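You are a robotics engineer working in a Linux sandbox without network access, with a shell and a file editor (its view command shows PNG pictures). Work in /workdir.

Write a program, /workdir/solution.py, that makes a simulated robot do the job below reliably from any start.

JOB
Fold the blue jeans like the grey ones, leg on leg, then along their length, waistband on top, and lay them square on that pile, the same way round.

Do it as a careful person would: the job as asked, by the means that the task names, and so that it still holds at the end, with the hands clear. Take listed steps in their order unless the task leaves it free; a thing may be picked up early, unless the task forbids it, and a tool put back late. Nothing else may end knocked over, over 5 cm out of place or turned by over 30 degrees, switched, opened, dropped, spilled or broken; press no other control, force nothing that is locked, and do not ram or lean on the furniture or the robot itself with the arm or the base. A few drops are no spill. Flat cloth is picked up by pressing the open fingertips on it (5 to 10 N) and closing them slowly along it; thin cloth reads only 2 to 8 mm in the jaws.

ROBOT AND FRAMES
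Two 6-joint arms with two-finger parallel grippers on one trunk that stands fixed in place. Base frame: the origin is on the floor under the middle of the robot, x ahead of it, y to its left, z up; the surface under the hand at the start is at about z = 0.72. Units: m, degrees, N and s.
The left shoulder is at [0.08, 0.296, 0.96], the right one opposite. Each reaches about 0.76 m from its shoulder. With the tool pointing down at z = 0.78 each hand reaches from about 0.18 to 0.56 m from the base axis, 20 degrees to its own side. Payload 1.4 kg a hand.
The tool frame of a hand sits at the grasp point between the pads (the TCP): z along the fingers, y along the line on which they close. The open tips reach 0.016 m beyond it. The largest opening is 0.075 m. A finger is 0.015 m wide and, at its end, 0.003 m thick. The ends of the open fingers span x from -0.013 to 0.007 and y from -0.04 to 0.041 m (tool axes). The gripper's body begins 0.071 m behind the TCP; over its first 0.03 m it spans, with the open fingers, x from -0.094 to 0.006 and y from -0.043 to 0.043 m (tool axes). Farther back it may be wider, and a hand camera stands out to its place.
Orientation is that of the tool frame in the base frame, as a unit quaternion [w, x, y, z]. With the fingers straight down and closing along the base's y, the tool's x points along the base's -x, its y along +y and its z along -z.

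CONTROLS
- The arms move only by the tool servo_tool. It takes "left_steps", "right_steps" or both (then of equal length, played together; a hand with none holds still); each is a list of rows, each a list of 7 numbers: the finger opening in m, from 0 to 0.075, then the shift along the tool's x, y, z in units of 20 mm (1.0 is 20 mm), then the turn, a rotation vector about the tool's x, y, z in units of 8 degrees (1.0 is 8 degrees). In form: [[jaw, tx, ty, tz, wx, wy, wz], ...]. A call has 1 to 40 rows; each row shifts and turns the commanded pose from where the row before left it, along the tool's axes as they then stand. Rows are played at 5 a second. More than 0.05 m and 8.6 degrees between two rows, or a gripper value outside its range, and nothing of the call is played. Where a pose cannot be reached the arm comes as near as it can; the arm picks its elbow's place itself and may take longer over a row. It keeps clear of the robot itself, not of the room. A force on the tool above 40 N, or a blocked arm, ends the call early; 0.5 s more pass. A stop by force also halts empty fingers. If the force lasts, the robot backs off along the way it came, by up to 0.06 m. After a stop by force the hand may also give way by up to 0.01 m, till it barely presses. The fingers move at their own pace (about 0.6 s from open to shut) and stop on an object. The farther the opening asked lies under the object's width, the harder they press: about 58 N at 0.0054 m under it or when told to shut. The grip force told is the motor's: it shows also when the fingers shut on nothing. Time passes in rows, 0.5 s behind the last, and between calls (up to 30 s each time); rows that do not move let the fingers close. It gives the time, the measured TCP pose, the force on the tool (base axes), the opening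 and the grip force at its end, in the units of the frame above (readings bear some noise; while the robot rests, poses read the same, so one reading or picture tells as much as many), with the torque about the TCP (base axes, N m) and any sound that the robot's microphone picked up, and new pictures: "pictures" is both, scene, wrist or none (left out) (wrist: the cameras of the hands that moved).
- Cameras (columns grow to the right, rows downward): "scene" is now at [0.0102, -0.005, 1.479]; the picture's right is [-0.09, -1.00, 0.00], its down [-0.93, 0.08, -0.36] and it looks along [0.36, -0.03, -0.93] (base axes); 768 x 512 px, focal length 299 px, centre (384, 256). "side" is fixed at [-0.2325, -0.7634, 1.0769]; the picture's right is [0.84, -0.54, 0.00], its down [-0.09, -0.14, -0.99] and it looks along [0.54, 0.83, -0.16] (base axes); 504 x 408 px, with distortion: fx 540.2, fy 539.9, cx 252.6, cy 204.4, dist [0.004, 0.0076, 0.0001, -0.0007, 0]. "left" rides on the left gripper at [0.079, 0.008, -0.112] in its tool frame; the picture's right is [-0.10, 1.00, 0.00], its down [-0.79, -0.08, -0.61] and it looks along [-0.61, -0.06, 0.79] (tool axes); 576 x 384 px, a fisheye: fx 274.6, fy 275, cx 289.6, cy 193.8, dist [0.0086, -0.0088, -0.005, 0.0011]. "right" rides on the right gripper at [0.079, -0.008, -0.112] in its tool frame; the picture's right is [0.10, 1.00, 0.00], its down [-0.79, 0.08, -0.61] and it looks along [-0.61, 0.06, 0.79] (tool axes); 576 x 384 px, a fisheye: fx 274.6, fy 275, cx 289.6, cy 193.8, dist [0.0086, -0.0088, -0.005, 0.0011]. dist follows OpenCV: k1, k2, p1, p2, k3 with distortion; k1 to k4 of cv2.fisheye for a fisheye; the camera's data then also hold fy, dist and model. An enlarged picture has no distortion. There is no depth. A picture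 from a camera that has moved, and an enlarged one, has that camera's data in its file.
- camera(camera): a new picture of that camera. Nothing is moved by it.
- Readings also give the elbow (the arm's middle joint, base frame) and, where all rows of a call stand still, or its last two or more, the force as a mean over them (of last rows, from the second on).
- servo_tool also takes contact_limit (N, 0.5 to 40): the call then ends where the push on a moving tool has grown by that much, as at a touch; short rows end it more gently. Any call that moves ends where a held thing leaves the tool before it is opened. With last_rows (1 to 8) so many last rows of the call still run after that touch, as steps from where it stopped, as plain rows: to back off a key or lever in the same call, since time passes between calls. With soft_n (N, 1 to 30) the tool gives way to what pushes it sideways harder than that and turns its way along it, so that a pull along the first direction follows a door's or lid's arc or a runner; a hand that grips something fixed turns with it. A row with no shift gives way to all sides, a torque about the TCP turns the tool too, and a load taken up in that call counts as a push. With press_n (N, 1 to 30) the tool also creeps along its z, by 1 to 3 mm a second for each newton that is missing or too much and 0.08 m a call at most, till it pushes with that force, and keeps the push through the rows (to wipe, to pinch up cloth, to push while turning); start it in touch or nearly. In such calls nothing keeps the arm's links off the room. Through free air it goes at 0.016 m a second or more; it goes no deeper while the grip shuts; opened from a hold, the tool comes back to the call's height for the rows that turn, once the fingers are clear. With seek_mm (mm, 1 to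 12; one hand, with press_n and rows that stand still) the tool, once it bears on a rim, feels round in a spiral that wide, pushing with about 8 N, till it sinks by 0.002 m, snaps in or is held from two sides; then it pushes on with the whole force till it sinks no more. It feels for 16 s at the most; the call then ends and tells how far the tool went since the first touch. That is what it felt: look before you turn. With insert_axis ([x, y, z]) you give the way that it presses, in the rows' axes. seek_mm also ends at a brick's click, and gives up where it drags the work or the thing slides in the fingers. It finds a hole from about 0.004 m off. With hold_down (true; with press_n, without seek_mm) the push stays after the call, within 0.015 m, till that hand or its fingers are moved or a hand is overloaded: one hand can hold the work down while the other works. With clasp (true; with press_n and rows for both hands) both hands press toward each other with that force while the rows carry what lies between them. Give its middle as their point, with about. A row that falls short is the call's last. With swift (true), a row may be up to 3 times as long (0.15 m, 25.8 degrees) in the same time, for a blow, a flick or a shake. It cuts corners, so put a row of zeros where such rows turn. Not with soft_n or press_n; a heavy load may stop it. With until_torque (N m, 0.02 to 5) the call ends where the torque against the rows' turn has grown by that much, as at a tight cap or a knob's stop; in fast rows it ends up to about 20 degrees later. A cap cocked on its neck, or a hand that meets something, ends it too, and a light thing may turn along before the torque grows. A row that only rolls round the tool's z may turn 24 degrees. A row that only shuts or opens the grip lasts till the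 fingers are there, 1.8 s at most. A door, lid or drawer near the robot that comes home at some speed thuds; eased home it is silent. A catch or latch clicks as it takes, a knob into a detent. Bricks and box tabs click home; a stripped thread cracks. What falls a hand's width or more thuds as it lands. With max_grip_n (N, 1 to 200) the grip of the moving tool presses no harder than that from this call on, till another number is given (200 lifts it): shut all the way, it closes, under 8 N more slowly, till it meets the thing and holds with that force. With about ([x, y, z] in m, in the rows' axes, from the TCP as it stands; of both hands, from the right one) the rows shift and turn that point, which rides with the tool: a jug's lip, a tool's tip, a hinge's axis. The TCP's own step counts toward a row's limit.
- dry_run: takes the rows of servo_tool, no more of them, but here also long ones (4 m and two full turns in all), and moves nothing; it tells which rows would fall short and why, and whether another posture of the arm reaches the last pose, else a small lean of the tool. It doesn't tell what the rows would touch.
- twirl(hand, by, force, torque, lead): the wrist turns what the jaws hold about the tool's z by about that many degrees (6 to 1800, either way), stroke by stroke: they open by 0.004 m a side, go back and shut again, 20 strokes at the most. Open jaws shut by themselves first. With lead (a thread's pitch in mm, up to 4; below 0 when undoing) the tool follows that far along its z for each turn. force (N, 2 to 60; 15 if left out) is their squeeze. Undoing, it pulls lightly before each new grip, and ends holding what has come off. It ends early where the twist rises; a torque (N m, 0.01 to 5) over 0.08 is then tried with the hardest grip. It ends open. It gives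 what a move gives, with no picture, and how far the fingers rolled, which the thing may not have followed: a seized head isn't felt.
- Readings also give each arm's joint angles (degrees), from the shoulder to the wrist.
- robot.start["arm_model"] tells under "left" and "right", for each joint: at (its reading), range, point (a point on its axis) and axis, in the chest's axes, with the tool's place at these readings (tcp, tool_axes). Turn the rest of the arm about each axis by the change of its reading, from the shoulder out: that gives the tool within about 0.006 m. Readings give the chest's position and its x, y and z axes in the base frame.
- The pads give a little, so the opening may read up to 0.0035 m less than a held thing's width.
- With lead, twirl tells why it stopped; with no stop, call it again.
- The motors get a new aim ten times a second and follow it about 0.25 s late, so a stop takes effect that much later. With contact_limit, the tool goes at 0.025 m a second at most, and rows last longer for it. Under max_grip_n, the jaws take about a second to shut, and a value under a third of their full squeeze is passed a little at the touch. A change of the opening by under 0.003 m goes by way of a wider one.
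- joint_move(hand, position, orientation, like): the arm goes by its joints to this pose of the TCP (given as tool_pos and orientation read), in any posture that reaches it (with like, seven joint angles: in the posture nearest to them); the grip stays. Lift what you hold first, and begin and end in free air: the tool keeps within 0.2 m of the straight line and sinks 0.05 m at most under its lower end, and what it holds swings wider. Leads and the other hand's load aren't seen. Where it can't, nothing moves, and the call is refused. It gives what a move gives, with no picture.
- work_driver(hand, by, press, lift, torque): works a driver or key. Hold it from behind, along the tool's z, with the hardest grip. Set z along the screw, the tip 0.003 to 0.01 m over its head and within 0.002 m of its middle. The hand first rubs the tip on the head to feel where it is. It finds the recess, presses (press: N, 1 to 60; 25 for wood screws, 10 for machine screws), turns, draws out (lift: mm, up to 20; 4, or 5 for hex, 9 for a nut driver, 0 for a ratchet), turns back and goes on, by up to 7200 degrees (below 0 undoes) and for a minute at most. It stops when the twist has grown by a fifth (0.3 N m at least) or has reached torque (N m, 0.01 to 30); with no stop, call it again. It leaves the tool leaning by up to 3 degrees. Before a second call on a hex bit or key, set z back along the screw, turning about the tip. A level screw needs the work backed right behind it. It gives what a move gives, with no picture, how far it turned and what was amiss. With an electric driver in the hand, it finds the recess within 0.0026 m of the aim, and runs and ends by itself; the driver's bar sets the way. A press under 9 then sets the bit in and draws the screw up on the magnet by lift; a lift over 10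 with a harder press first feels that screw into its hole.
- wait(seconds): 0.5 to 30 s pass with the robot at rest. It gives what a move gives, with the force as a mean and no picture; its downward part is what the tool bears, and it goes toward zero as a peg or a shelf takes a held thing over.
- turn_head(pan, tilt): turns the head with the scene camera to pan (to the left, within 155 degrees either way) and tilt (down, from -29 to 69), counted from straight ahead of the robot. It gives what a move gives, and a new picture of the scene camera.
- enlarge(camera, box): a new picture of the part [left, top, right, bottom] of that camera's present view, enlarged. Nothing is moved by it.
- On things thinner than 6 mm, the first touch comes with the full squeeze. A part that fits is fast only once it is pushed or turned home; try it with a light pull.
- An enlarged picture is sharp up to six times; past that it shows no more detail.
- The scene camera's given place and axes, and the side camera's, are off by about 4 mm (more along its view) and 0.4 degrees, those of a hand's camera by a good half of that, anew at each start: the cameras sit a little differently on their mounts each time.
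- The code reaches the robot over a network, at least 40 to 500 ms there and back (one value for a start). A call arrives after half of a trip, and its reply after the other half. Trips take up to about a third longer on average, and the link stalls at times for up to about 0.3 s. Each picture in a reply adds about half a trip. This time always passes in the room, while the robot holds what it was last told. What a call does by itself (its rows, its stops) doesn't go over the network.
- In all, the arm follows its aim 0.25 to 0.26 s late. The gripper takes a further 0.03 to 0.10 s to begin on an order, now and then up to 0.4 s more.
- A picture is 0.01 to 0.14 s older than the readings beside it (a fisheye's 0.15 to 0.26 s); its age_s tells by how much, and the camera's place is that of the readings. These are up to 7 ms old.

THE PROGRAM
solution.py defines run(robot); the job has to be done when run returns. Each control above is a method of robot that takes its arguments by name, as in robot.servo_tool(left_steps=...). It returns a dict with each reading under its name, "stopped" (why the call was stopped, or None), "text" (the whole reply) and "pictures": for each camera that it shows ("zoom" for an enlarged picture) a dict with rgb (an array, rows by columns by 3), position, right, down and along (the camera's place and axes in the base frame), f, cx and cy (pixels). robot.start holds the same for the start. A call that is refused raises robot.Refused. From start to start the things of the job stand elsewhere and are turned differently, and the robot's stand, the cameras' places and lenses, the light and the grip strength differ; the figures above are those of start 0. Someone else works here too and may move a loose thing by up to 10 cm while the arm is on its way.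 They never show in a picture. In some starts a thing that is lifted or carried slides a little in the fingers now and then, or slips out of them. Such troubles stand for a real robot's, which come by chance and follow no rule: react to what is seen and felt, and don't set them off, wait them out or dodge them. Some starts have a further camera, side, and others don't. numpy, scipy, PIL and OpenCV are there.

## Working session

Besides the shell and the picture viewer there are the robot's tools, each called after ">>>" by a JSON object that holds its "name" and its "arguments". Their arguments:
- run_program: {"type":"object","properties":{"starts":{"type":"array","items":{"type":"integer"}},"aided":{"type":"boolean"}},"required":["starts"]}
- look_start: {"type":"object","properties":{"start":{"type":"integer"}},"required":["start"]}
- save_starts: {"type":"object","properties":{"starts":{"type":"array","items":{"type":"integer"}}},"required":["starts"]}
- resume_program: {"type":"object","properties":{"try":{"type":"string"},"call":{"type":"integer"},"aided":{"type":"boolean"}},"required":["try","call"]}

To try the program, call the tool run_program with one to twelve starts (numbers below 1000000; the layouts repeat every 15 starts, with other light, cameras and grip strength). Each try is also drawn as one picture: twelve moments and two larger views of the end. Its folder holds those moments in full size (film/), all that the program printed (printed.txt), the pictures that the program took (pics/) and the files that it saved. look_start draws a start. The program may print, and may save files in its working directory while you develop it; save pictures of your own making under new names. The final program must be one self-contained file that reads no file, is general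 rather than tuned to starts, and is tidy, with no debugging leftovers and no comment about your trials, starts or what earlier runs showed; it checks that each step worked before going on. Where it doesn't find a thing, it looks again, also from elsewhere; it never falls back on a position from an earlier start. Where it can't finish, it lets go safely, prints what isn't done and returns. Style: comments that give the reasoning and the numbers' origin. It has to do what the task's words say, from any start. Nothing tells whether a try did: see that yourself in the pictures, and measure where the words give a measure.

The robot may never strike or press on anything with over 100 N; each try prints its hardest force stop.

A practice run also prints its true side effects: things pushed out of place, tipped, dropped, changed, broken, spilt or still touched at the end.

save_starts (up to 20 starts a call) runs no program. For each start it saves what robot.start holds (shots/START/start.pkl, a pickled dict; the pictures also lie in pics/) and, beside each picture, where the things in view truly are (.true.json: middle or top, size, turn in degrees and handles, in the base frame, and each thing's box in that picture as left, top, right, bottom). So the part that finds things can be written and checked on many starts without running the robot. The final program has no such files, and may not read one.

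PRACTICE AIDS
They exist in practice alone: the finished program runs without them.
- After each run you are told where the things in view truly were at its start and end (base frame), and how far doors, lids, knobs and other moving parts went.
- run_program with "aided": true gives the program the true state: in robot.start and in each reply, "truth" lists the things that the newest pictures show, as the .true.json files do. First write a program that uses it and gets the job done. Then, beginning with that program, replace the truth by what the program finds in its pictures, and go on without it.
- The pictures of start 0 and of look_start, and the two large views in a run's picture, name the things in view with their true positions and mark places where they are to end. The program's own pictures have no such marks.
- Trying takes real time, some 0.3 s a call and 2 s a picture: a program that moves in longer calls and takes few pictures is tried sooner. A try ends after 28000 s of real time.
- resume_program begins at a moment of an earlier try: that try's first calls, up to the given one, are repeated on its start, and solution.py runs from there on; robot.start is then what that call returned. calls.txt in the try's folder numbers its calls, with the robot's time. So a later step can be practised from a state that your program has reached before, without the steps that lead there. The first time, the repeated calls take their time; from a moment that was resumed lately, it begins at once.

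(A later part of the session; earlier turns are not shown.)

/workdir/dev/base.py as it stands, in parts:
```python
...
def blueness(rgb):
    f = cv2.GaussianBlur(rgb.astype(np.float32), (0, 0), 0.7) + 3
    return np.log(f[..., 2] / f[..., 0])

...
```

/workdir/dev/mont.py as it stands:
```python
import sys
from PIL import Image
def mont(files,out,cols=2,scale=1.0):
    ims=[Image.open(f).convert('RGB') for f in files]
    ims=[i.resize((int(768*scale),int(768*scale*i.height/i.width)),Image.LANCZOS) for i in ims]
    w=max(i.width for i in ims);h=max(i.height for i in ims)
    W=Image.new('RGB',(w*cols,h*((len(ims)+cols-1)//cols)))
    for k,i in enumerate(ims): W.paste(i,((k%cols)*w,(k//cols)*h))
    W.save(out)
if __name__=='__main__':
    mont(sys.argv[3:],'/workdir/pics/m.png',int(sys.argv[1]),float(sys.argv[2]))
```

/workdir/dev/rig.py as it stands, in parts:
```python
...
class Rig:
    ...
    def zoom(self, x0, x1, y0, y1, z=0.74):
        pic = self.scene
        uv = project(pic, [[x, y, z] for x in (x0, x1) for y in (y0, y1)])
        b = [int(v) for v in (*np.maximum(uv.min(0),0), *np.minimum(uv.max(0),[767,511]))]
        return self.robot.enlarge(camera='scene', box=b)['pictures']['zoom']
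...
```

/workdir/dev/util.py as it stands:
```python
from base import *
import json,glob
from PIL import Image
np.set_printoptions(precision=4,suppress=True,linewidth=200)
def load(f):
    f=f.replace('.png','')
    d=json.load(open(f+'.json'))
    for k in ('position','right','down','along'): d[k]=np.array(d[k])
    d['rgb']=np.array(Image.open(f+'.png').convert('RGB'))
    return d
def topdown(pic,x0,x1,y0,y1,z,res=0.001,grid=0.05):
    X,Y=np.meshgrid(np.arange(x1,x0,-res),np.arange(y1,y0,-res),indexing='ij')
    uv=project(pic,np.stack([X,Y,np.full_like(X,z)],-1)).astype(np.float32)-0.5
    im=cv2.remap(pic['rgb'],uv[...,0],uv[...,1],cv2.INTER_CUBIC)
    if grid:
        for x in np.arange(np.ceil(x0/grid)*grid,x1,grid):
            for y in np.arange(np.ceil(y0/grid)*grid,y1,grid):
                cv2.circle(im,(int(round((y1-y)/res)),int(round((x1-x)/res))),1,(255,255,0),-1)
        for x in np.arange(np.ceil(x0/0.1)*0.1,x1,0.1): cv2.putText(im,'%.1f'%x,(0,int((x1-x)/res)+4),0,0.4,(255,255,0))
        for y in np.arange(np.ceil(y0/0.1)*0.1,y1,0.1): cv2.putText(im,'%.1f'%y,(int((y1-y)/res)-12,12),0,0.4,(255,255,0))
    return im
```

>>> {"name": "run_program", "arguments": {"starts": [0,3,4,5,6,8], "aided": true}}

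```text
start 0: the program ran to its end; ended at 130 s after 57 calls; force stops 0; side effects: none; picture: runs/014_start0/film.png
truly, at the start (base frame, m): blue jeans middle [0.417, 0.023, 0.724]
truly, at the end (base frame, m): blue jeans middle [0.329, -0.542, 0.788]; folded grey jeans middle [0.358, -0.507, 0.76], turned -88.0 degrees; folded grey jeans middle [0.366, -0.505, 0.733], turned -91.0 degrees; gold baseball topper middle [0.191, -0.952, 0.763], turned 45.0 degrees
legs
  edge [ 0.009 -0.001] [8.7, 8.0] [np.float64(0.724), np.float64(0.722)]
  edge [0.    0.001] [10.5, 8.1] [np.float64(0.724), np.float64(0.722)]
  w [0.0013, 0.0053]
  w before release [0.0005, 0.0052]
hems 0.716 -94.8
  edge [-0.001] [13.3] [np.float64(0.727)]
  w [0.0037]
   TEXT ["right hand out of reach, approached as far as the arm can: row 23 (row 23: the arm would meet the robot's body; short by 0.007 m and 2.0 degrees)"]
  w before release [0.0034]
   !! ik miss right [0.2718 0.0483 0.8029] 0.0174 [ 60.  63.  49.  83. 105.  69.]
   !! ik miss right [0.2723 0.0532 0.8179] 0.0461 [ 60.  64.  43.  83. 105.  69.]
waist 0.534 -93.6
  edge [0.013] [9.3] [np.float64(0.722)]
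  edge [0.002] [8.7] [np.float64(0.723)]
  w [0.0035]
  w before release [0.0042]
   !! ik miss left [ 0.3354 -0.1414  0.7647] 0.0176 [ 68.  83.  20.  81. 133.  73.]
   !! ik miss left [ 0.3351 -0.1464  0.7797] 0.0279 [ 69.  77.  27.  78. 133.  73.]
   !! ik miss left [ 0.3348 -0.1514  0.7947] 0.0332 [ 69.  76.  27.  77. 133.  73.]
carry 0.272 0.217
  edge [-0.] [19.8] [np.float64(0.734)]
  w [0.0077]
lift   t=107.0 R [0.317 0.069 1.016] err [ -8.  -2. -25.] [-6.  1. -1.] F [0.1, 1.0, -4.0] w 0.0072 
   unreachable right [ 0.258 -0.507  1.032]
over   t=113.7 R [ 0.231 -0.49   1.017] err [-27.  17. -15.] [  8.  -6. -10.] F [0.3, 0.1, -0.1] w 0.0074 
   unreachable right [ 0.278 -0.507  0.982]
   unreachable right [ 0.304 -0.507  0.949]
   unreachable right [ 0.363 -0.507  0.888]
   unreachable right [ 0.414 -0.507  0.829]
   unreachable right [ 0.446 -0.507  0.789]
laid   t=119.1 R [ 0.43  -0.517  0.801] err [-16. -10.  12.] [-2.  0. -3.] F [-6.6, -0.2, 5.7] w 0.0073 
  w before release [0.0073]

start 3: the program ran to its end; ended at 170 s after 80 calls; force stops 5, the hardest at 40 N; side effects: none; picture: runs/014_start3/film.png
truly, at the start (base frame, m): blue jeans middle [0.487, 0.023, 0.724]
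truly, at the end (base frame, m): blue jeans middle [0.403, -0.494, 0.794]; folded grey jeans middle [0.408, -0.523, 0.76], turned -92.0 degrees; folded grey jeans middle [0.416, -0.522, 0.733], turned -95.0 degrees
0 N']
  w [0.0023]
   TEXT ['stops so far: 5, the hardest at 40 N']
  w before release [0.0023]
   TEXT ['stops so far: 5, the hardest at 40 N']
   !! ik miss right [0.3693 0.0568 0.7647] 0.0161 [ 60.  78.  30.  83. 131.  81.]
   !! ik miss right [0.37   0.0617 0.7797] 0.0568 [ 60.  81.  19.  83. 131.  81.]
   !! ik miss right [0.3707 0.0667 0.7947] 0.0829 [ 60.  77.  24.  83. 131.  81.]
   TEXT ['stops so far: 5, the hardest at 40 N']
   TEXT ['stops so far: 5, the hardest at 40 N']
waist 0.496 -105.7
   TEXT ['stops so far: 5, the hardest at 40 N']
   TEXT ['stops so far: 5, the hardest at 40 N']
   TEXT ['stops so far: 5, the hardest at 40 N']
   TEXT ['stops so far: 5, the hardest at 40 N']
  edge [0.003] [11.5] [np.float64(0.719)]
   TEXT ['stops so far: 5, the hardest at 40 N']
  w [0.007]
   TEXT ['stops so far: 5, the hardest at 40 N']
  w before release [0.0035]
   TEXT ['stops so far: 5, the hardest at 40 N']
   TEXT ["left hand out of reach, approached as far as the arm can: row 2 (row 2: the arm can't take that pose from this posture; short by 0.008 m and 0.0 degrees)", 'stops so far: 5, the hardest at 40 N']
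   TEXT ['stops so far: 5, the hardest at 40 N']
carry 0.262 0.387
   TEXT ['stops so far: 5, the hardest at 40 N']
   TEXT ['stops so far: 5, the hardest at 40 N']
   TEXT ['stops so far: 5, the hardest at 40 N']
   TEXT ['stops so far: 5, the hardest at 40 N']
  edge [-0.009] [12.8] [np.float64(0.726)]
   TEXT ['stops so far: 5, the hardest at 40 N']
   TEXT ['stops so far: 5, the hardest at 40 N']
   TEXT ['stops so far: 5, the hardest at 40 N']
  edge [-0.002] [11.3] [np.float64(0.726)]
   TEXT ['stops so far: 5, the hardest at 40 N']
  w [0.0074]
   TEXT ['stops so far: 5, the hardest at 40 N']
lift   t=146.8 R [0.447 0.056 1.   ] err [ -3.  -9. -24.] [-3.  1. -0.] F [1.5, 0.8, -6.1] w 0.0071 
   unreachable right [ 0.315 -0.515  1.009]
   TEXT ['stops so far: 5, the hardest at 40 N']
over   t=153.3 R [ 0.305 -0.506  0.986] err [-10.   9. -23.] [ 5.  0. -3.] F [4.4, 1.5, 0.5] w 0.0071 
   unreachable right [ 0.335 -0.516  0.959]
   unreachable right [ 0.353 -0.518  0.93 ]
   unreachable right [ 0.405 -0.522  0.875]
   TEXT ['stops so far: 5, the hardest at 40 N']
laid   t=158.5 R [ 0.489 -0.534  0.804] err [10. -6. 15.] [-2. -2. -0.] F [-8.4, 3.8, 3.9] w 0.0072 
  w before release [0.0072]
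   TEXT ['stops so far: 5, the hardest at 40 N']
   TEXT ['stops so far: 5, the hardest at 40 N']
   TEXT ['stops so far: 5, the hardest at 40 N']

start 4: the program ran to its end; ended at 149 s after 66 calls; force stops 0; side effects: none; picture: runs/014_start4/film.png
truly, at the start (base frame, m): blue jeans middle [0.452, 0.129, 0.724]; folded grey jeans middle [0.423, -0.393, 0.76], turned -100.0 degrees; folded grey jeans middle [0.432, -0.394, 0.733], turned -102.0 degrees
truly, at the end (base frame, m): blue jeans middle [0.42, -0.32, 0.769]; gold baseball topper middle [0.226, -0.846, 0.763], turned 45.0 degrees; gold acorn nut middle [0.322, -0.842, 0.74], turned 45.0 degrees; folded grey jeans middle [0.424, -0.394, 0.76], turned -100.0 degrees
legs
  edge [ 0.001 -0.007] [10.0, 7.4] [np.float64(0.725), np.float64(0.723)]
  edge [0.   0.01] [11.1, 11.5] [np.float64(0.725), np.float64(0.722)]
  edge [-0.001  0.   ] [9.6, 9.2] [np.float64(0.725), np.float64(0.722)]
  w [0.0034, 0.0045]
  w before release [0.0025, 0.0044]
hems 0.714 -94.0
  edge [0.004] [9.5] [np.float64(0.722)]
  w [0.0092]
   unreachable right [0.315 0.118 0.735]
   !! ik miss right [0.3142 0.1073 0.7539] 0.0527 [ 70.  86.  18.  83. 135.  90.]
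   !! ik miss right [0.3149 0.1183 0.735 ] 0.0694 [ 71.  84.  27.  82. 137.  93.]
   TEXT ["right hand out of reach, approached as far as the arm can: row 22 (row 22: the arm would meet the robot's body; short by 0.006 m and 3.0 degrees)"]
  w before release [0.0082]
waist 0.557 -93.2
  edge [0.007] [7.7] [np.float64(0.724)]
  edge [0.006] [8.0] [np.float64(0.724)]
  edge [0.001] [7.1] [np.float64(0.724)]
  w [0.0066]
  w before release [0.003]
   !! ik miss left [ 0.3832 -0.0441  0.7797] 0.0327 [ 51.  79.  19.  83. 112.  52.]
   !! ik miss left [ 0.3829 -0.0491  0.7947] 0.0613 [ 52.  76.  21.  83. 112.  52.]
carry 0.289 0.216
  edge [0.007] [10.0] [np.float64(0.732)]
  edge [0.003] [9.2] [np.float64(0.732)]
  w [0.007]
lift   t=122.8 R [0.358 0.131 1.077] err [ -5.  -2. -19.] [-3. -0. -1.] F [0.9, 0.9, -2.6] w 0.0053 
over   t=128.5 R [ 0.325 -0.362  1.066] err [-12.   7.  -8.] [ 1. -0. -0.] F [3.6, 1.3, 1.8] w 0.0043 
laid   t=133.4 R [ 0.552 -0.407  0.794] err [-12.   4.   5.] [ 0.  1. -0.] F [-11.4, 2.9, 0.5] w 0.0048 
  w before release [0.0048]

start 5: the program ran to its end; ended at 178 s after 90 calls; force stops 0; side effects: jeans blue is still touched; picture: runs/014_start5/film.png
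truly, at the start (base frame, m): blue jeans middle [0.417, -0.048, 0.724]
truly, at the end (base frame, m): blue jeans middle [0.23, -0.499, 0.775]; folded grey jeans middle [0.375, -0.582, 0.76], turned -110.0 degrees; folded grey jeans middle [0.383, -0.582, 0.733], turned -113.0 degrees
0.29  -0.272  0.927]
   unreachable left [ 0.291 -0.35   0.878]
   unreachable left [ 0.291 -0.405  0.819]
   unreachable left [ 0.291 -0.45   0.743]
   !! ik miss left [ 0.2901 -0.2275  0.9288] 0.025 [ 75.  70.  10.  83. 130.  69.]
   !! ik miss left [ 0.2902 -0.2497  0.9277] 0.0449 [ 76.  71.  10.  83. 133.  70.]
   !! ik miss left [ 0.2903 -0.2719  0.9267] 0.0639 [ 77.  72.  10.  82. 135.  70.]
   !! ik miss left [ 0.2904 -0.2913  0.9144] 0.0794 [ 77.  74.  10.  80. 135.  71.]
   !! ik miss left [ 0.2905 -0.3108  0.9022] 0.0953 [ 78.  76.  10.  78. 136.  72.]
   !! ik miss left [ 0.2906 -0.3302  0.89  ] 0.1116 [ 78.  77.  10.  77. 136.  72.]
   !! ik miss left [ 0.2907 -0.3496  0.8777] 0.1282 [ 79.  79.  10.  75. 136.  73.]
   !! ik miss left [ 0.2907 -0.3635  0.8631] 0.1394 [ 79.  80.  10.  74. 136.  73.]
   !! ik miss left [ 0.2908 -0.3774  0.8485] 0.151 [ 79.  82.  10.  72. 136.  73.]
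   !! ik miss left [ 0.2909 -0.3912  0.8339] 0.163 [ 79.  83.  10.  71. 137.  74.]
   !! ik miss left [ 0.2909 -0.4051  0.8193] 0.1752 [ 79.  85.  10.  69. 137.  74.]
   !! ik miss left [ 0.291  -0.4162  0.8001] 0.1848 [ 79.  86.  10.  68. 137.  74.]
   !! ik miss left [ 0.291  -0.4273  0.781 ] 0.1949 [ 80.  88.  10.  66. 136.  75.]
   !! ik miss left [ 0.2911 -0.4384  0.7619] 0.2054 [ 80.  90.  10.  65. 136.  75.]
   !! ik miss left [ 0.2911 -0.4495  0.7428] 0.2164 [ 80.  91.  10.  63. 136.  75.]
   TEXT ["left hand out of reach, approached as far as the arm can: row 24 (row 24: the arm would meet the robot's body; short by 0.014 m and 0.0 degrees)"]
  w before release [0.0065]
carry 0.41 0.242
  edge [0.057] [13.4] [np.float64(0.743)]
  edge [-0.022] [9.1] [np.float64(0.743)]
  edge [-0.002] [13.5] [np.float64(0.743)]
  w [0.0066]
lift   t=159.2 R [ 0.292 -0.126  1.087] err [-5. -7. -6.] [-1.  2. -0.] F [0.8, -1.0, -5.3] w 0.0062 
   !! ik miss right [ 0.2936 -0.2387  1.0849] 0.0159 [11. -9. 84. 83. 84. -8.]
   !! ik miss right [ 0.2929 -0.2625  1.0833] 0.0254 [  8.  -9.  84.  83.  84. -16.]
   !! ik miss right [ 0.2921 -0.2864  1.0817] 0.0326 [  4.  -9.  84.  83.  85. -24.]
   !! ik miss right [ 0.2905 -0.3342  1.0785] 0.0381 [ -4.  -9.  85.  83.  87. -40.]
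over   t=164.0 R [ 0.278 -0.519  1.058] err [-6.  6. -8.] [2. 1. 0.] F [1.9, 0.3, 0.7] w 0.0057 
laid   t=168.7 R [ 0.472 -0.6    0.79 ] err [-19.   7.   1.] [ 2.  3. -1.] F [-10.9, 4.5, 3.0] w 0.0068 
  w before release [0.0068]
   !! ik miss right [ 0.5042 -0.6121  0.859 ] 0.0485 [-30.  68.  23.  83.  90. -99.]

start 6: the program ran to its end; ended at 197 s after 90 calls; force stops 4, the hardest at 40 N; side effects: none; picture: runs/014_start6/film.png
truly, at the start (base frame, m): blue jeans middle [0.452, -0.012, 0.724]; folded grey jeans middle [0.413, -0.549, 0.76], turned -87.0 degrees; folded grey jeans middle [0.421, -0.548, 0.733], turned -89.0 degrees
truly, at the end (base frame, m): blue jeans middle [0.39, -0.398, 0.755]; folded grey jeans middle [0.414, -0.549, 0.76], turned -87.0 degrees; folded grey jeans middle [0.422, -0.548, 0.733], turned -89.0 degrees
iss left [ 0.4319 -0.272   0.8767] 0.0912 [ 66.  71.  27.  57. 135.  50.]
   !! ik miss left [ 0.4292 -0.2886  0.8589] 0.1021 [ 66.  73.  27.  56. 135.  51.]
   !! ik miss left [ 0.4274 -0.2996  0.8395] 0.1089 [ 67.  74.  27.  54. 136.  51.]
   !! ik miss left [ 0.4256 -0.3106  0.8202] 0.1163 [ 67.  76.  27.  52. 136.  52.]
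   !! ik miss left [ 0.4238 -0.3217  0.8008] 0.1243 [ 68.  78.  27.  51. 136.  53.]
   !! ik miss left [ 0.4221 -0.3327  0.7815] 0.1328 [ 68.  80.  27.  49. 137.  53.]
   !! ik miss left [ 0.4203 -0.3437  0.7621] 0.1418 [ 69.  82.  27.  48. 137.  54.]
   !! ik miss left [ 0.4185 -0.3547  0.7428] 0.1514 [ 69.  84.  27.  46. 137.  54.]
   TEXT ['stops so far: 5, the hardest at 40 N']
   TEXT ['stops so far: 5, the hardest at 40 N']
  w before release [0.0]
   TEXT ['stops so far: 5, the hardest at 40 N']
   !! ik miss left [ 0.4169 -0.3646  0.7725] 0.1583 [ 70.  81.  27.  48. 137.  54.]
   !! ik miss left [ 0.4153 -0.3745  0.8025] 0.166 [ 70.  79.  27.  49. 137.  54.]
   TEXT ['stops so far: 5, the hardest at 40 N']
   TEXT ['stops so far: 5, the hardest at 40 N']
carry 0.383 0.431
   TEXT ['stops so far: 5, the hardest at 40 N']
   TEXT ['stops so far: 5, the hardest at 40 N']
   TEXT ['stops so far: 5, the hardest at 40 N']
   TEXT ['stops so far: 5, the hardest at 40 N']
  edge [-0.022] [7.0] [np.float64(0.732)]
   TEXT ['stops so far: 5, the hardest at 40 N']
   TEXT ['stops so far: 5, the hardest at 40 N']
   TEXT ['stops so far: 5, the hardest at 40 N']
  edge [0.] [7.1] [np.float64(0.733)]
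   TEXT ['stops so far: 5, the hardest at 40 N']
  w [0.0043]
   TEXT ['stops so far: 5, the hardest at 40 N']
lift   t=175.5 R [0.494 0.023 0.974] err [-4. -4. -5.] [-1. -1. -0.] F [-8.9, -7.0, -6.0] w 0.0042 
   unreachable right [ 0.32  -0.544  0.957]
   TEXT ['stops so far: 5, the hardest at 40 N']
over   t=182.0 R [ 0.305 -0.534  0.935] err [-16.  10. -22.] [ 11.  -9. -11.] F [3.3, 0.4, -0.3] w 0.0042 
   unreachable right [ 0.34  -0.543  0.907]
   unreachable right [ 0.341 -0.543  0.888]
   unreachable right [ 0.379 -0.541  0.848]
   unreachable right [ 0.412 -0.539  0.81 ]
   unreachable right [ 0.433 -0.538  0.789]
   TEXT ['stops so far: 5, the hardest at 40 N']
laid   t=186.2 R [ 0.437 -0.55   0.803] err [  4. -12.  14.] [ 2. -7. -7.] F [-8.3, 2.0, 10.0] w 0.0042 
  w before release [0.0042]
   TEXT ['stops so far: 5, the hardest at 40 N']
   TEXT ['stops so far: 5, the hardest at 40 N']
   TEXT ['stops so far: 5, the hardest at 40 N']

start 8: the program ran to its end; ended at 205 s after 80 calls; force stops 3, the hardest at 40 N; side effects: jeans blue is still touched; picture: runs/014_start8/film.png
truly, at the start (base frame, m): blue jeans middle [0.523, 0.059, 0.724]; folded grey jeans middle [0.506, -0.446, 0.76], turned -105.0 degrees
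truly, at the end (base frame, m): blue jeans middle [0.534, -0.464, 0.785]; folded grey jeans middle [0.506, -0.447, 0.76], turned -105.0 degrees; folded grey jeans middle [0.514, -0.448, 0.733], turned -107.0 degrees
 N']
   TEXT ['stops so far: 2, the hardest at 40 N']
   TEXT ['stops so far: 2, the hardest at 40 N']
  edge [0.01] [6.1] [np.float64(0.724)]
   TEXT ['stops so far: 2, the hardest at 40 N']
   TEXT ['stops so far: 3, the hardest at 40 N', 'stopped in row 3 (left hand): the force on the tool passed its limit at 40 N (the readings are from after the stop); the commanded pose is now the measured one']
   TEXT ['stops so far: 3, the hardest at 40 N']
  edge [0.004] [2.9] [np.float64(0.725)]
   TEXT ['stops so far: 3, the hardest at 40 N']
  w [0.0039]
   TEXT ['stops so far: 3, the hardest at 40 N']
  w before release [0.0042]
   TEXT ['stops so far: 3, the hardest at 40 N']
   TEXT ['stops so far: 3, the hardest at 40 N']
   TEXT ['stops so far: 3, the hardest at 40 N']
carry 0.288 0.355
   TEXT ['stops so far: 3, the hardest at 40 N']
   TEXT ['stops so far: 3, the hardest at 40 N']
   TEXT ['stops so far: 3, the hardest at 40 N']
   TEXT ['stops so far: 3, the hardest at 40 N']
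  edge [-0.002] [20.4] [np.float64(0.728)]
   TEXT ['stops so far: 3, the hardest at 40 N']
  w [0.0121]
   TEXT ['stops so far: 3, the hardest at 40 N']
lift   t=184.7 R [0.415 0.031 1.043] err [ -1. -12. -36.] [-5.  4. -1.] F [0.3, -0.6, -5.4] w 0.0105 
   TEXT ['stops so far: 3, the hardest at 40 N']
over   t=191.0 R [ 0.403 -0.41   1.055] err [ -7.   3. -16.] [ 1.  3. -1.] F [5.8, 0.2, 0.3] w 0.0103 
   TEXT ['stops so far: 3, the hardest at 40 N']
laid   t=196.4 R [ 0.617 -0.482  0.79 ] err [-11.  -7.   1.] [-1.  2. -1.] F [-12.9, 3.5, 3.4] w 0.0104 
  w before release [0.0104]
   TEXT ['stops so far: 3, the hardest at 40 N']
   TEXT ['stops so far: 3, the hardest at 40 N']
   !! ik miss right [ 0.5869 -0.4741  0.8751] 0.3739 [-13. 113.   7.  83.  94. -66.]
   !! ik miss right [ 0.3667 -0.4534  0.9393] 0.3837 [-25. 113.   7.  83.  92.  -6.]
   !! ik miss right [ 0.3483 -0.4517  0.9446] 0.3898 [-27. 113.   7.  83.  91.  -2.]
   !! ik miss right [ 0.33 -0.45  0.95] 0.3966 [-29. 113.   7.  83.  90.   1.]
   !! ik miss right [ 0.3013 -0.4662  0.9525] 0.4018 [-34. 113.   7.  83.  90.   1.]
   !! ik miss right [ 0.2725 -0.4825  0.955 ] 0.4069 [-40. 113.   7.  83.  90.   1.]
   !! ik miss right [ 0.215 -0.515  0.96 ] 0.4153 [-53. 113.   7.  83.  90.  -1.]
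   !! ik miss right [ 0.1288 -0.5637  0.9675] 0.4206 [-74. 113.   7.  83.  90.  -4.]
   TEXT ['stops so far: 4, the hardest at 40 N', 'stopped in row 9 (right hand): the arm was blocked; the commanded pose is now the measured one']
```

```bash
cd /workdir/dev; cat > seq.py <<'E'
# seq.py run [res] [first] : one row per start, one column per look (top-down crops of the scene pictures' zooms)
from util import *
import sys,re,os
R=sys.argv[1]; res=float(sys.argv[2]) if len(sys.argv)>2 else 0.003; first=int(sys.argv[3]) if len(sys.argv)>3 else 1
ds=sorted(glob.glob(f'/workdir/runs/{R}_*'),key=lambda d:int(re.findall(r'start(\d+)',d)[0])); print([os.path.basename(d) for d in ds])
rows=[]
for d in ds:
    ims=[]
    for f in sorted(glob.glob(d+'/pics/*zoom.png'))[first:]:
        p=load(f); b=blueness(p['rgb']); w=np.median(b[b<-0.45]); v,u=np.nonzero(cv2.erode((b>w+0.87).astype(np.uint8),np.ones((7,7))))
        if len(u)==0: u=v=np.array([300])
        r=p['along']+np.outer((u-p['cx'])/p['f'],p['right'])+np.outer((v-p['cy'])/p['f'],p['down'])
        q=p['position']+r*((0.73-p['position'][2])/r[:,2:])
        lo,hi=np.percentile(q,[0.5,99.5],axis=0); c=(lo+hi)/2; hy=(hi[1]-lo[1])/2+0.04
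        a=topdown(p,c[0]-0.2,c[0]+0.2,c[1]-hy,c[1]+hy,0.73,res,grid=0)[:int(0.4/res)-1]
        ims.append(np.clip(a*(125/np.median(a[a>0])) ,0,255).astype(np.uint8)); ims.append(np.full((a.shape[0],3,3),255,np.uint8))
    if ims: rows.append(np.hstack(ims))
W=max(r.shape[1] for r in rows)
Image.fromarray(np.vstack([np.pad(r,((0,3),(0,W-r.shape[1]),(0,0))) for r in rows])).save('/workdir/pics/m.png')
E
python3 seq.py 014 0.0021
```

```text
['014_start0', '014_start3', '014_start4', '014_start5', '014_start6', '014_start8']
```

View /workdir/pics/m.png

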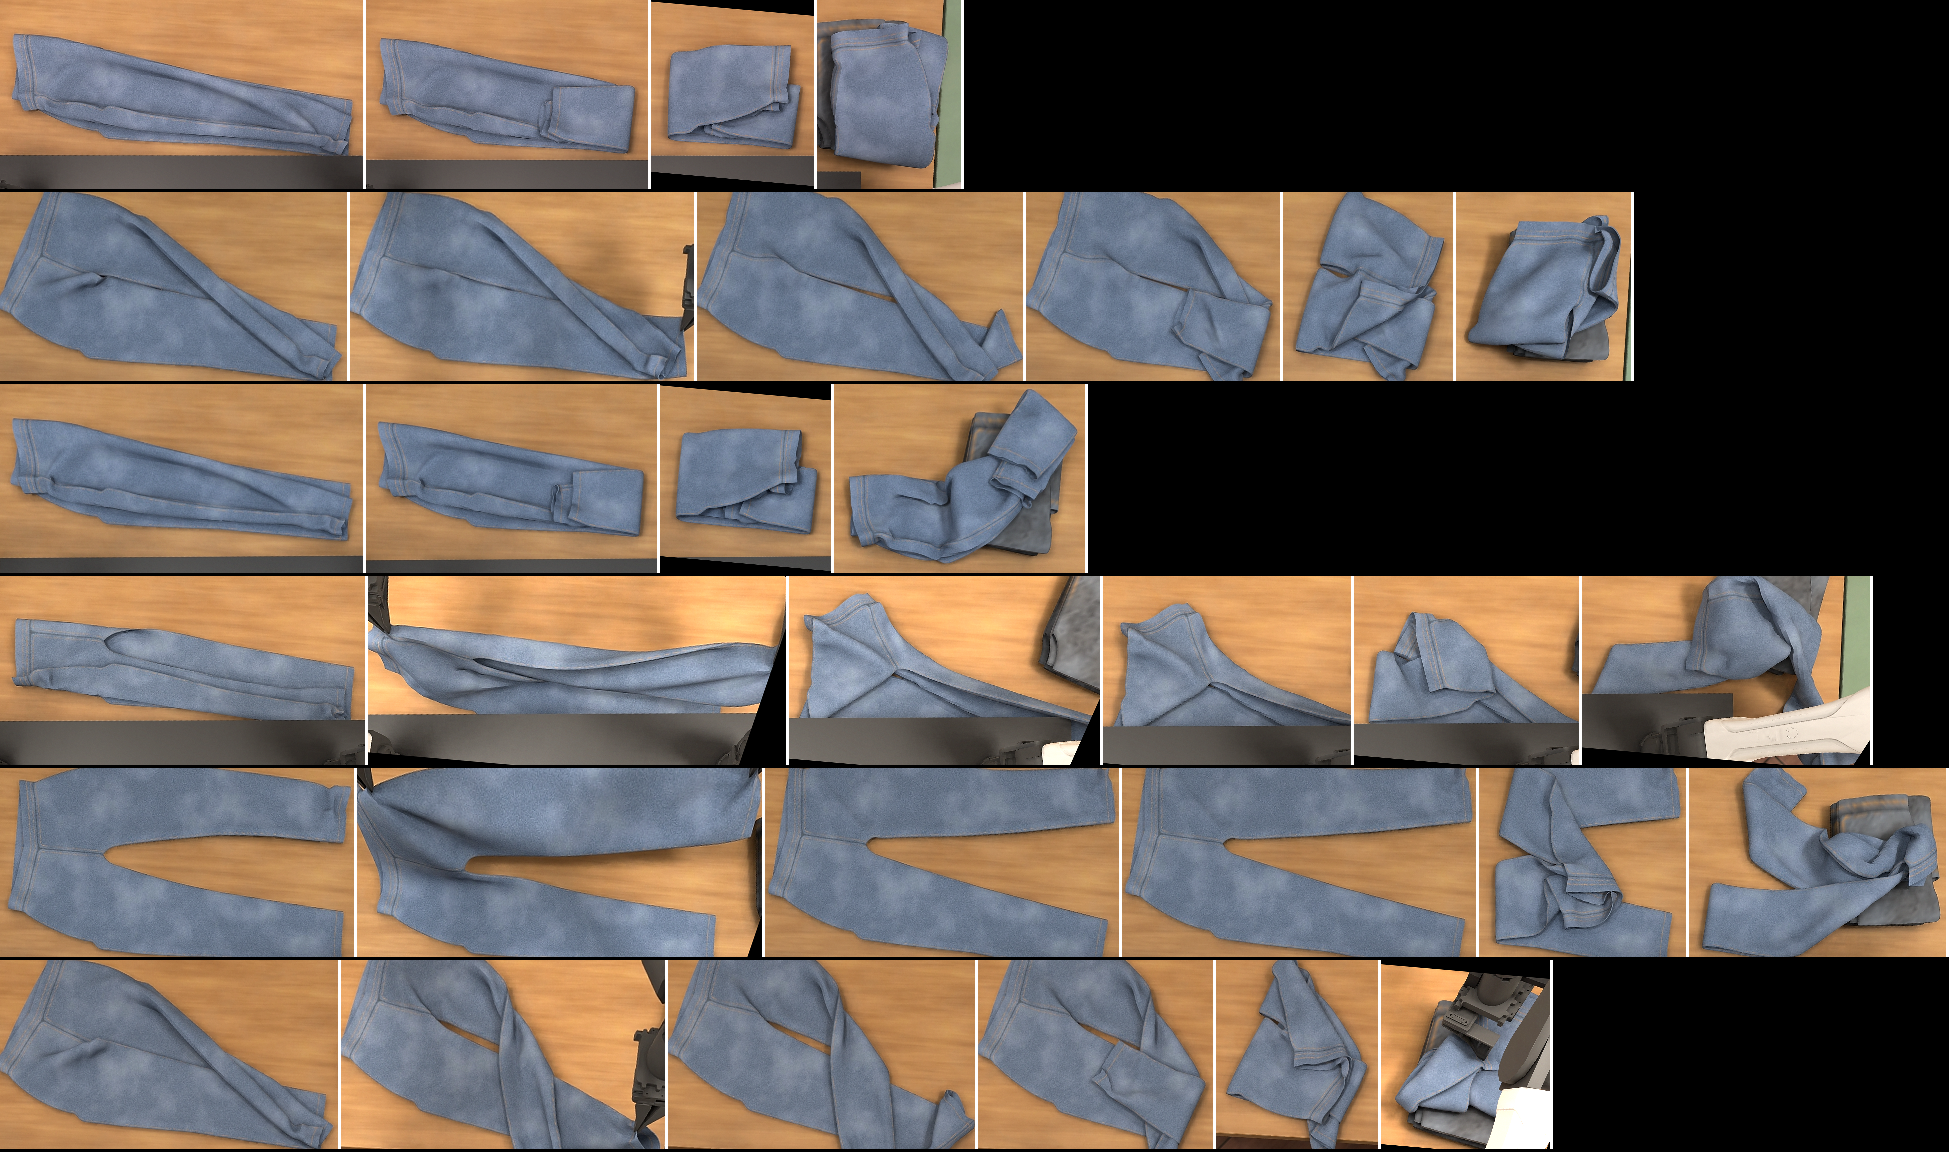

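```bash
cd /workdir/runs; for s in 3 5 6 8; do echo == $s; grep -v "TEXT \['stops so far: ., the hardest at 40 N'\]" 014_start$s/printed.txt | head -9 | cut -c1-200; done; ls 014_start0/pics | grep png | tr '\n' ' '; cd ..; python3 dev/mont.py 3 0.8 $(ls runs/014_start0/pics/*.png | tail -9)
```

```text
== 3
legs
  edge [ 0.008 -0.002] [11.0, 9.6] [np.float64(0.727), np.float64(0.727)]
   TEXT ['stops so far: 1, the hardest at 40 N', 'stopped in row 3 (left hand): the force on the tool passed its limit at 40 N (the readings are from after the stop); the commanded pose is now the mea
  edge [0.005 0.003] [5.2, 6.3] [np.float64(0.731), np.float64(0.73)]
   TEXT ['stops so far: 2, the hardest at 40 N', 'stopped in row 2 (left hand): the force on the tool passed its limit at 40 N (the readings are from after the stop); the commanded pose is now the mea
  edge [0.008 0.013] [0.4, 5.3] [np.float64(0.733), np.float64(0.729)]
   TEXT ['stops so far: 3, the hardest at 40 N', 'stopped in row 4 (left hand): the force on the tool passed its limit at 40 N (the readings are from after the stop); the commanded pose is now the mea
  w [0.026, 0.0261]
  w before release [0.0001, 0.004]
== 5
legs
  edge [0.021 0.014] [12.7, 7.3] [np.float64(0.727), np.float64(0.722)]
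  edge [-0.008 -0.002] [10.1, 9.0] [np.float64(0.727), np.float64(0.722)]
  edge [0.006 0.003] [13.0, 7.7] [np.float64(0.726), np.float64(0.722)]
  w [0.0066, 0.0085]
  w before release [0.006, 0.0032]
hang
  edge [0.014 0.011] [7.0, 10.5] [np.float64(0.725), np.float64(0.722)]
  edge [-0.005 -0.001] [5.3, 8.3] [np.float64(0.725), np.float64(0.722)]
== 6
legs
  edge [0.001 0.051] [9.1, 12.7] [np.float64(0.723), np.float64(0.724)]
   !! ik miss right [ 0.6549 -0.339   0.739 ] 0.0123 [-4. 80. 27. 52. 90. -1.]
   !! ik miss right [ 0.6648 -0.3395  0.738 ] 0.0198 [-4. 80. 27. 51. 90. -1.]
   TEXT ['stops so far: 1, the hardest at 40 N', 'stopped in row 3 (right hand): the force on the tool passed its limit at 40 N (the readings are from after the stop); the commanded pose is now the me
  edge [0.008 0.049] [1.6, 3.5] [np.float64(0.725), np.float64(0.729)]
   TEXT ['stops so far: 2, the hardest at 40 N', 'stopped in row 3 (right hand): the force on the tool passed its limit at 40 N (the readings are from after the stop); the commanded pose is now the me
   !! ik miss right [ 0.6739 -0.3398  0.7365] 0.0292 [-4. 90.  7. 61. 90. -1.]
   !! ik miss right [ 0.6844 -0.3404  0.7372] 0.0366 [-4. 90.  7. 60. 90. -1.]
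== 8
legs
  edge [0.042 0.004] [14.7, 7.1] [np.float64(0.732), np.float64(0.719)]
   !! ik miss left [0.694  0.3416 0.739 ] 0.0123 [-4. 81. 27. 42. 86. -6.]
   !! ik miss left [0.704 0.341 0.738] 0.0199 [-4. 81. 27. 41. 87. -6.]
  edge [ 0.032 -0.002] [13.1, 6.5] [np.float64(0.733), np.float64(0.72)]
   !! ik miss left [0.714  0.3405 0.74  ] 0.0277 [-4. 81. 27. 41. 87. -6.]
   !! ik miss left [0.724 0.34  0.739] 0.0354 [-4. 81. 27. 40. 87. -6.]
   !! ik miss left [0.7339 0.3395 0.738 ] 0.0432 [-4. 82. 27. 39. 87. -6.]
  edge [ 0.02  -0.005] [11.2, 2.3] [np.float64(0.734), np.float64(0.704)]
000_left.png 000_right.png 000_scene.png 000_side.png 001_scene.png 003_scene.png 004_zoom.png 009_left.png 009_right.png 013_left.png 013_right.png 014_left.png 014_right.png 015_left.png 015_right.png 022_scene.png 023_zoom.png 028_right.png 029_right.png 030_right.png 036_scene.png 037_zoom.png 042_left.png 045_left.png 046_left.png 048_left.png 054_scene.png 055_zoom.png 060_right.png 061_right.png 064_right.png 064_scene.png 065_right.png 065_scene.png 070_scene.png 071_zoom.png 
```

View /workdir/pics/m.png

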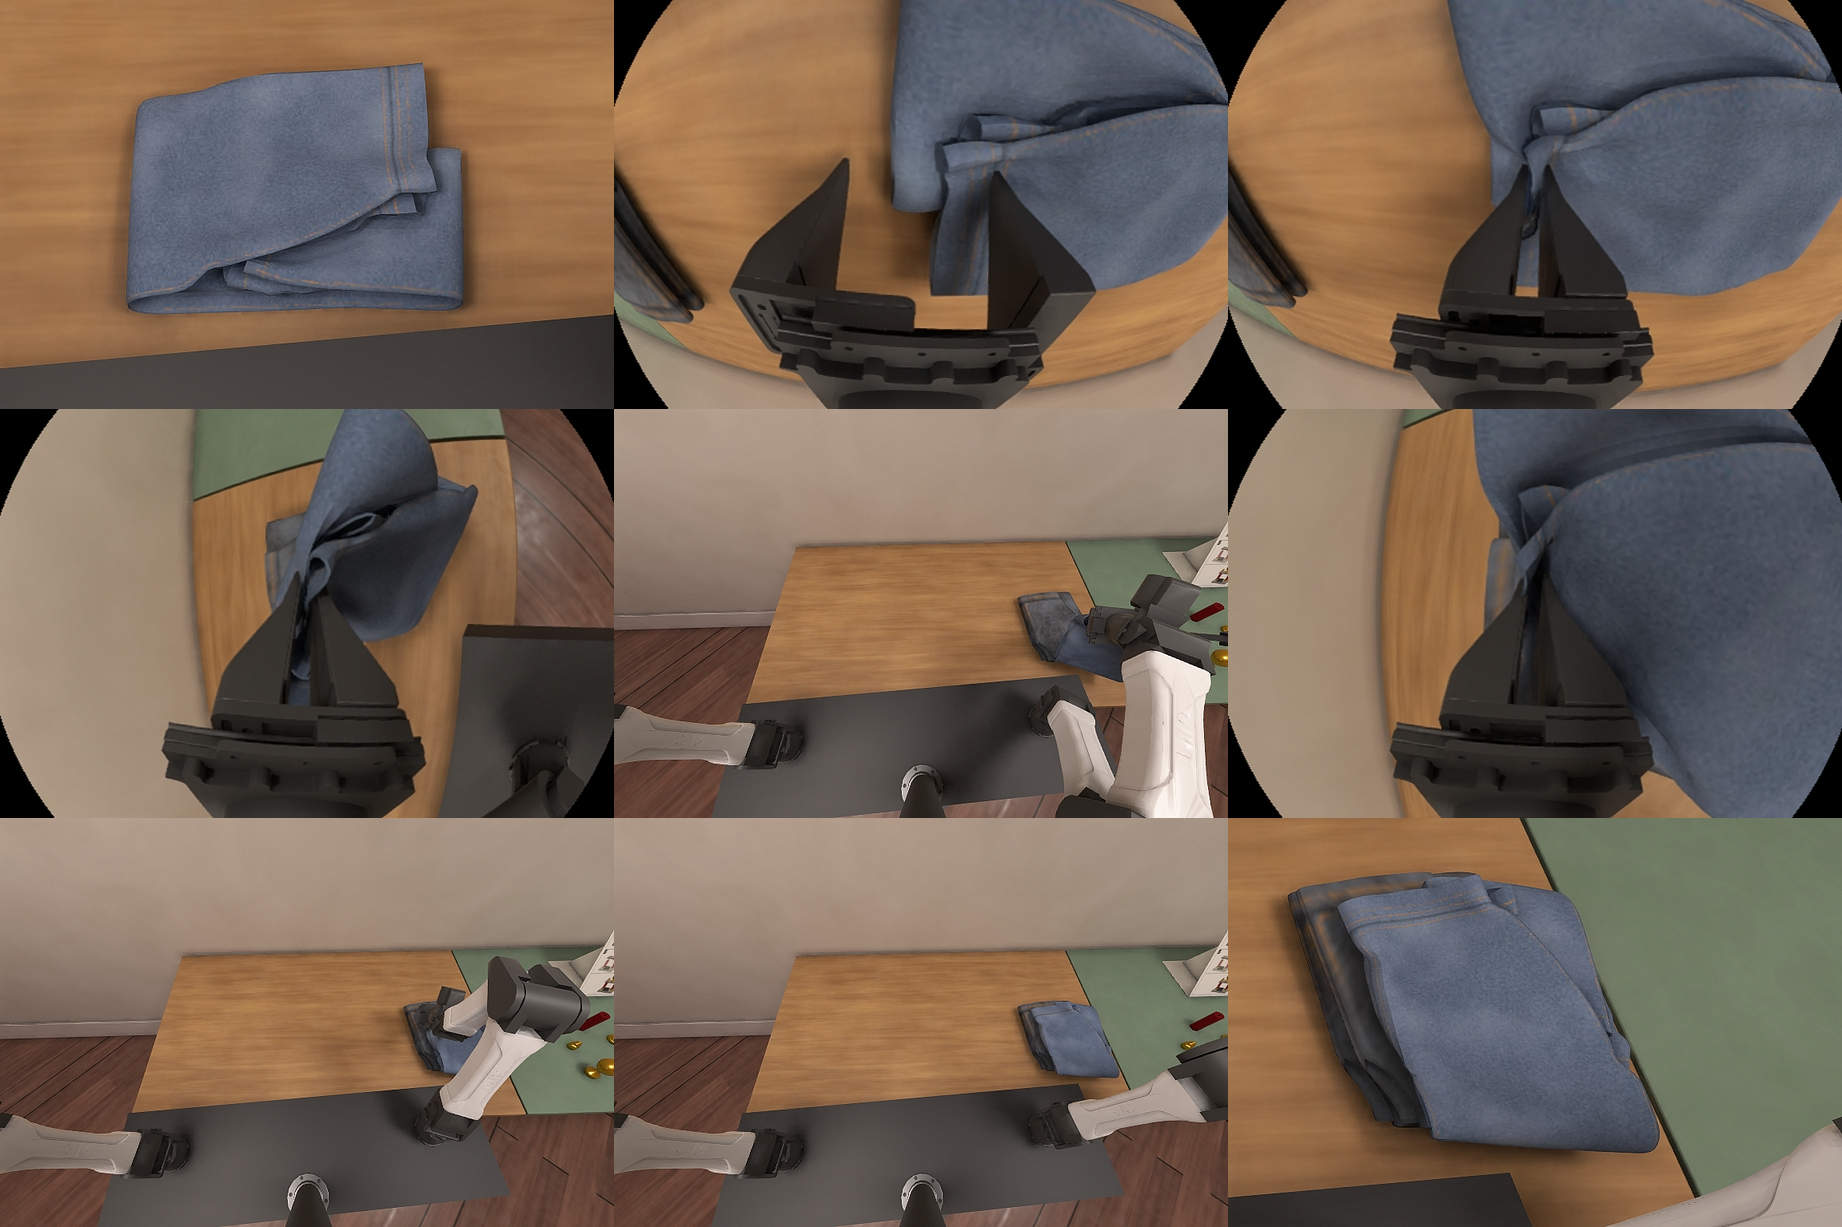

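```bash
cd /workdir; f(){ ls runs/014_start$1/pics/*_$2.png | sed -n $3p; }; python3 dev/mont.py 3 0.75 $(f 3 left 2) $(f 3 left 3) $(f 6 right 2) $(f 8 left 2) $(f 8 left 3) $(f 5 left 2); python3 - <<'E'
import sys; sys.path.insert(0,'dev')
from util import *
for s,h in ((3,'left'),(6,'right'),(8,'left'),(5,'left'),(0,'left')):
    p=load(sorted(glob.glob(f'runs/014_start{s}/pics/*_{h}.png'))[1]); b=blueness(p['rgb'])
    print(s,p['position'],p['along'],np.percentile(b[20:200,200:380],[5,25,50,75,95]).round(2))
E
sed -n 5,14p runs/014_start6/calls.txt | cut -c1-250
```

```text
3 [0.5314 0.3146 0.8106] [ 0.8808 -0.1137 -0.4598] [-0.7   0.31  0.34  0.36  0.38]
6 [ 0.5042 -0.338   0.8253] [ 0.8069  0.0277 -0.5899] [-0.64  0.19  0.27  0.28  0.3 ]
8 [0.5408 0.3548 0.8071] [ 0.9075 -0.113  -0.4045] [0.03 0.24 0.27 0.29 0.31]
5 [0.4535 0.1969 0.8224] [ 0.8199  0.1788 -0.5438] [-0.02  0.25  0.27  0.28  0.3 ]
0 [0.4611 0.2691 0.8182] [ 0.8162  0.2124 -0.5372] [-0.59  0.26  0.28  0.29  0.3 ]
5 8.3 s servo_tool
6 11.2 s servo_tool
7 12.8 s servo_tool
8 14.3 s servo_tool
9 15.6 s servo_tool
10 17.0 s servo_tool
11 18.2 s servo_tool
12 19.9 s servo_tool
13 21.0 s servo_tool
14 22.4 s servo_tool
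```

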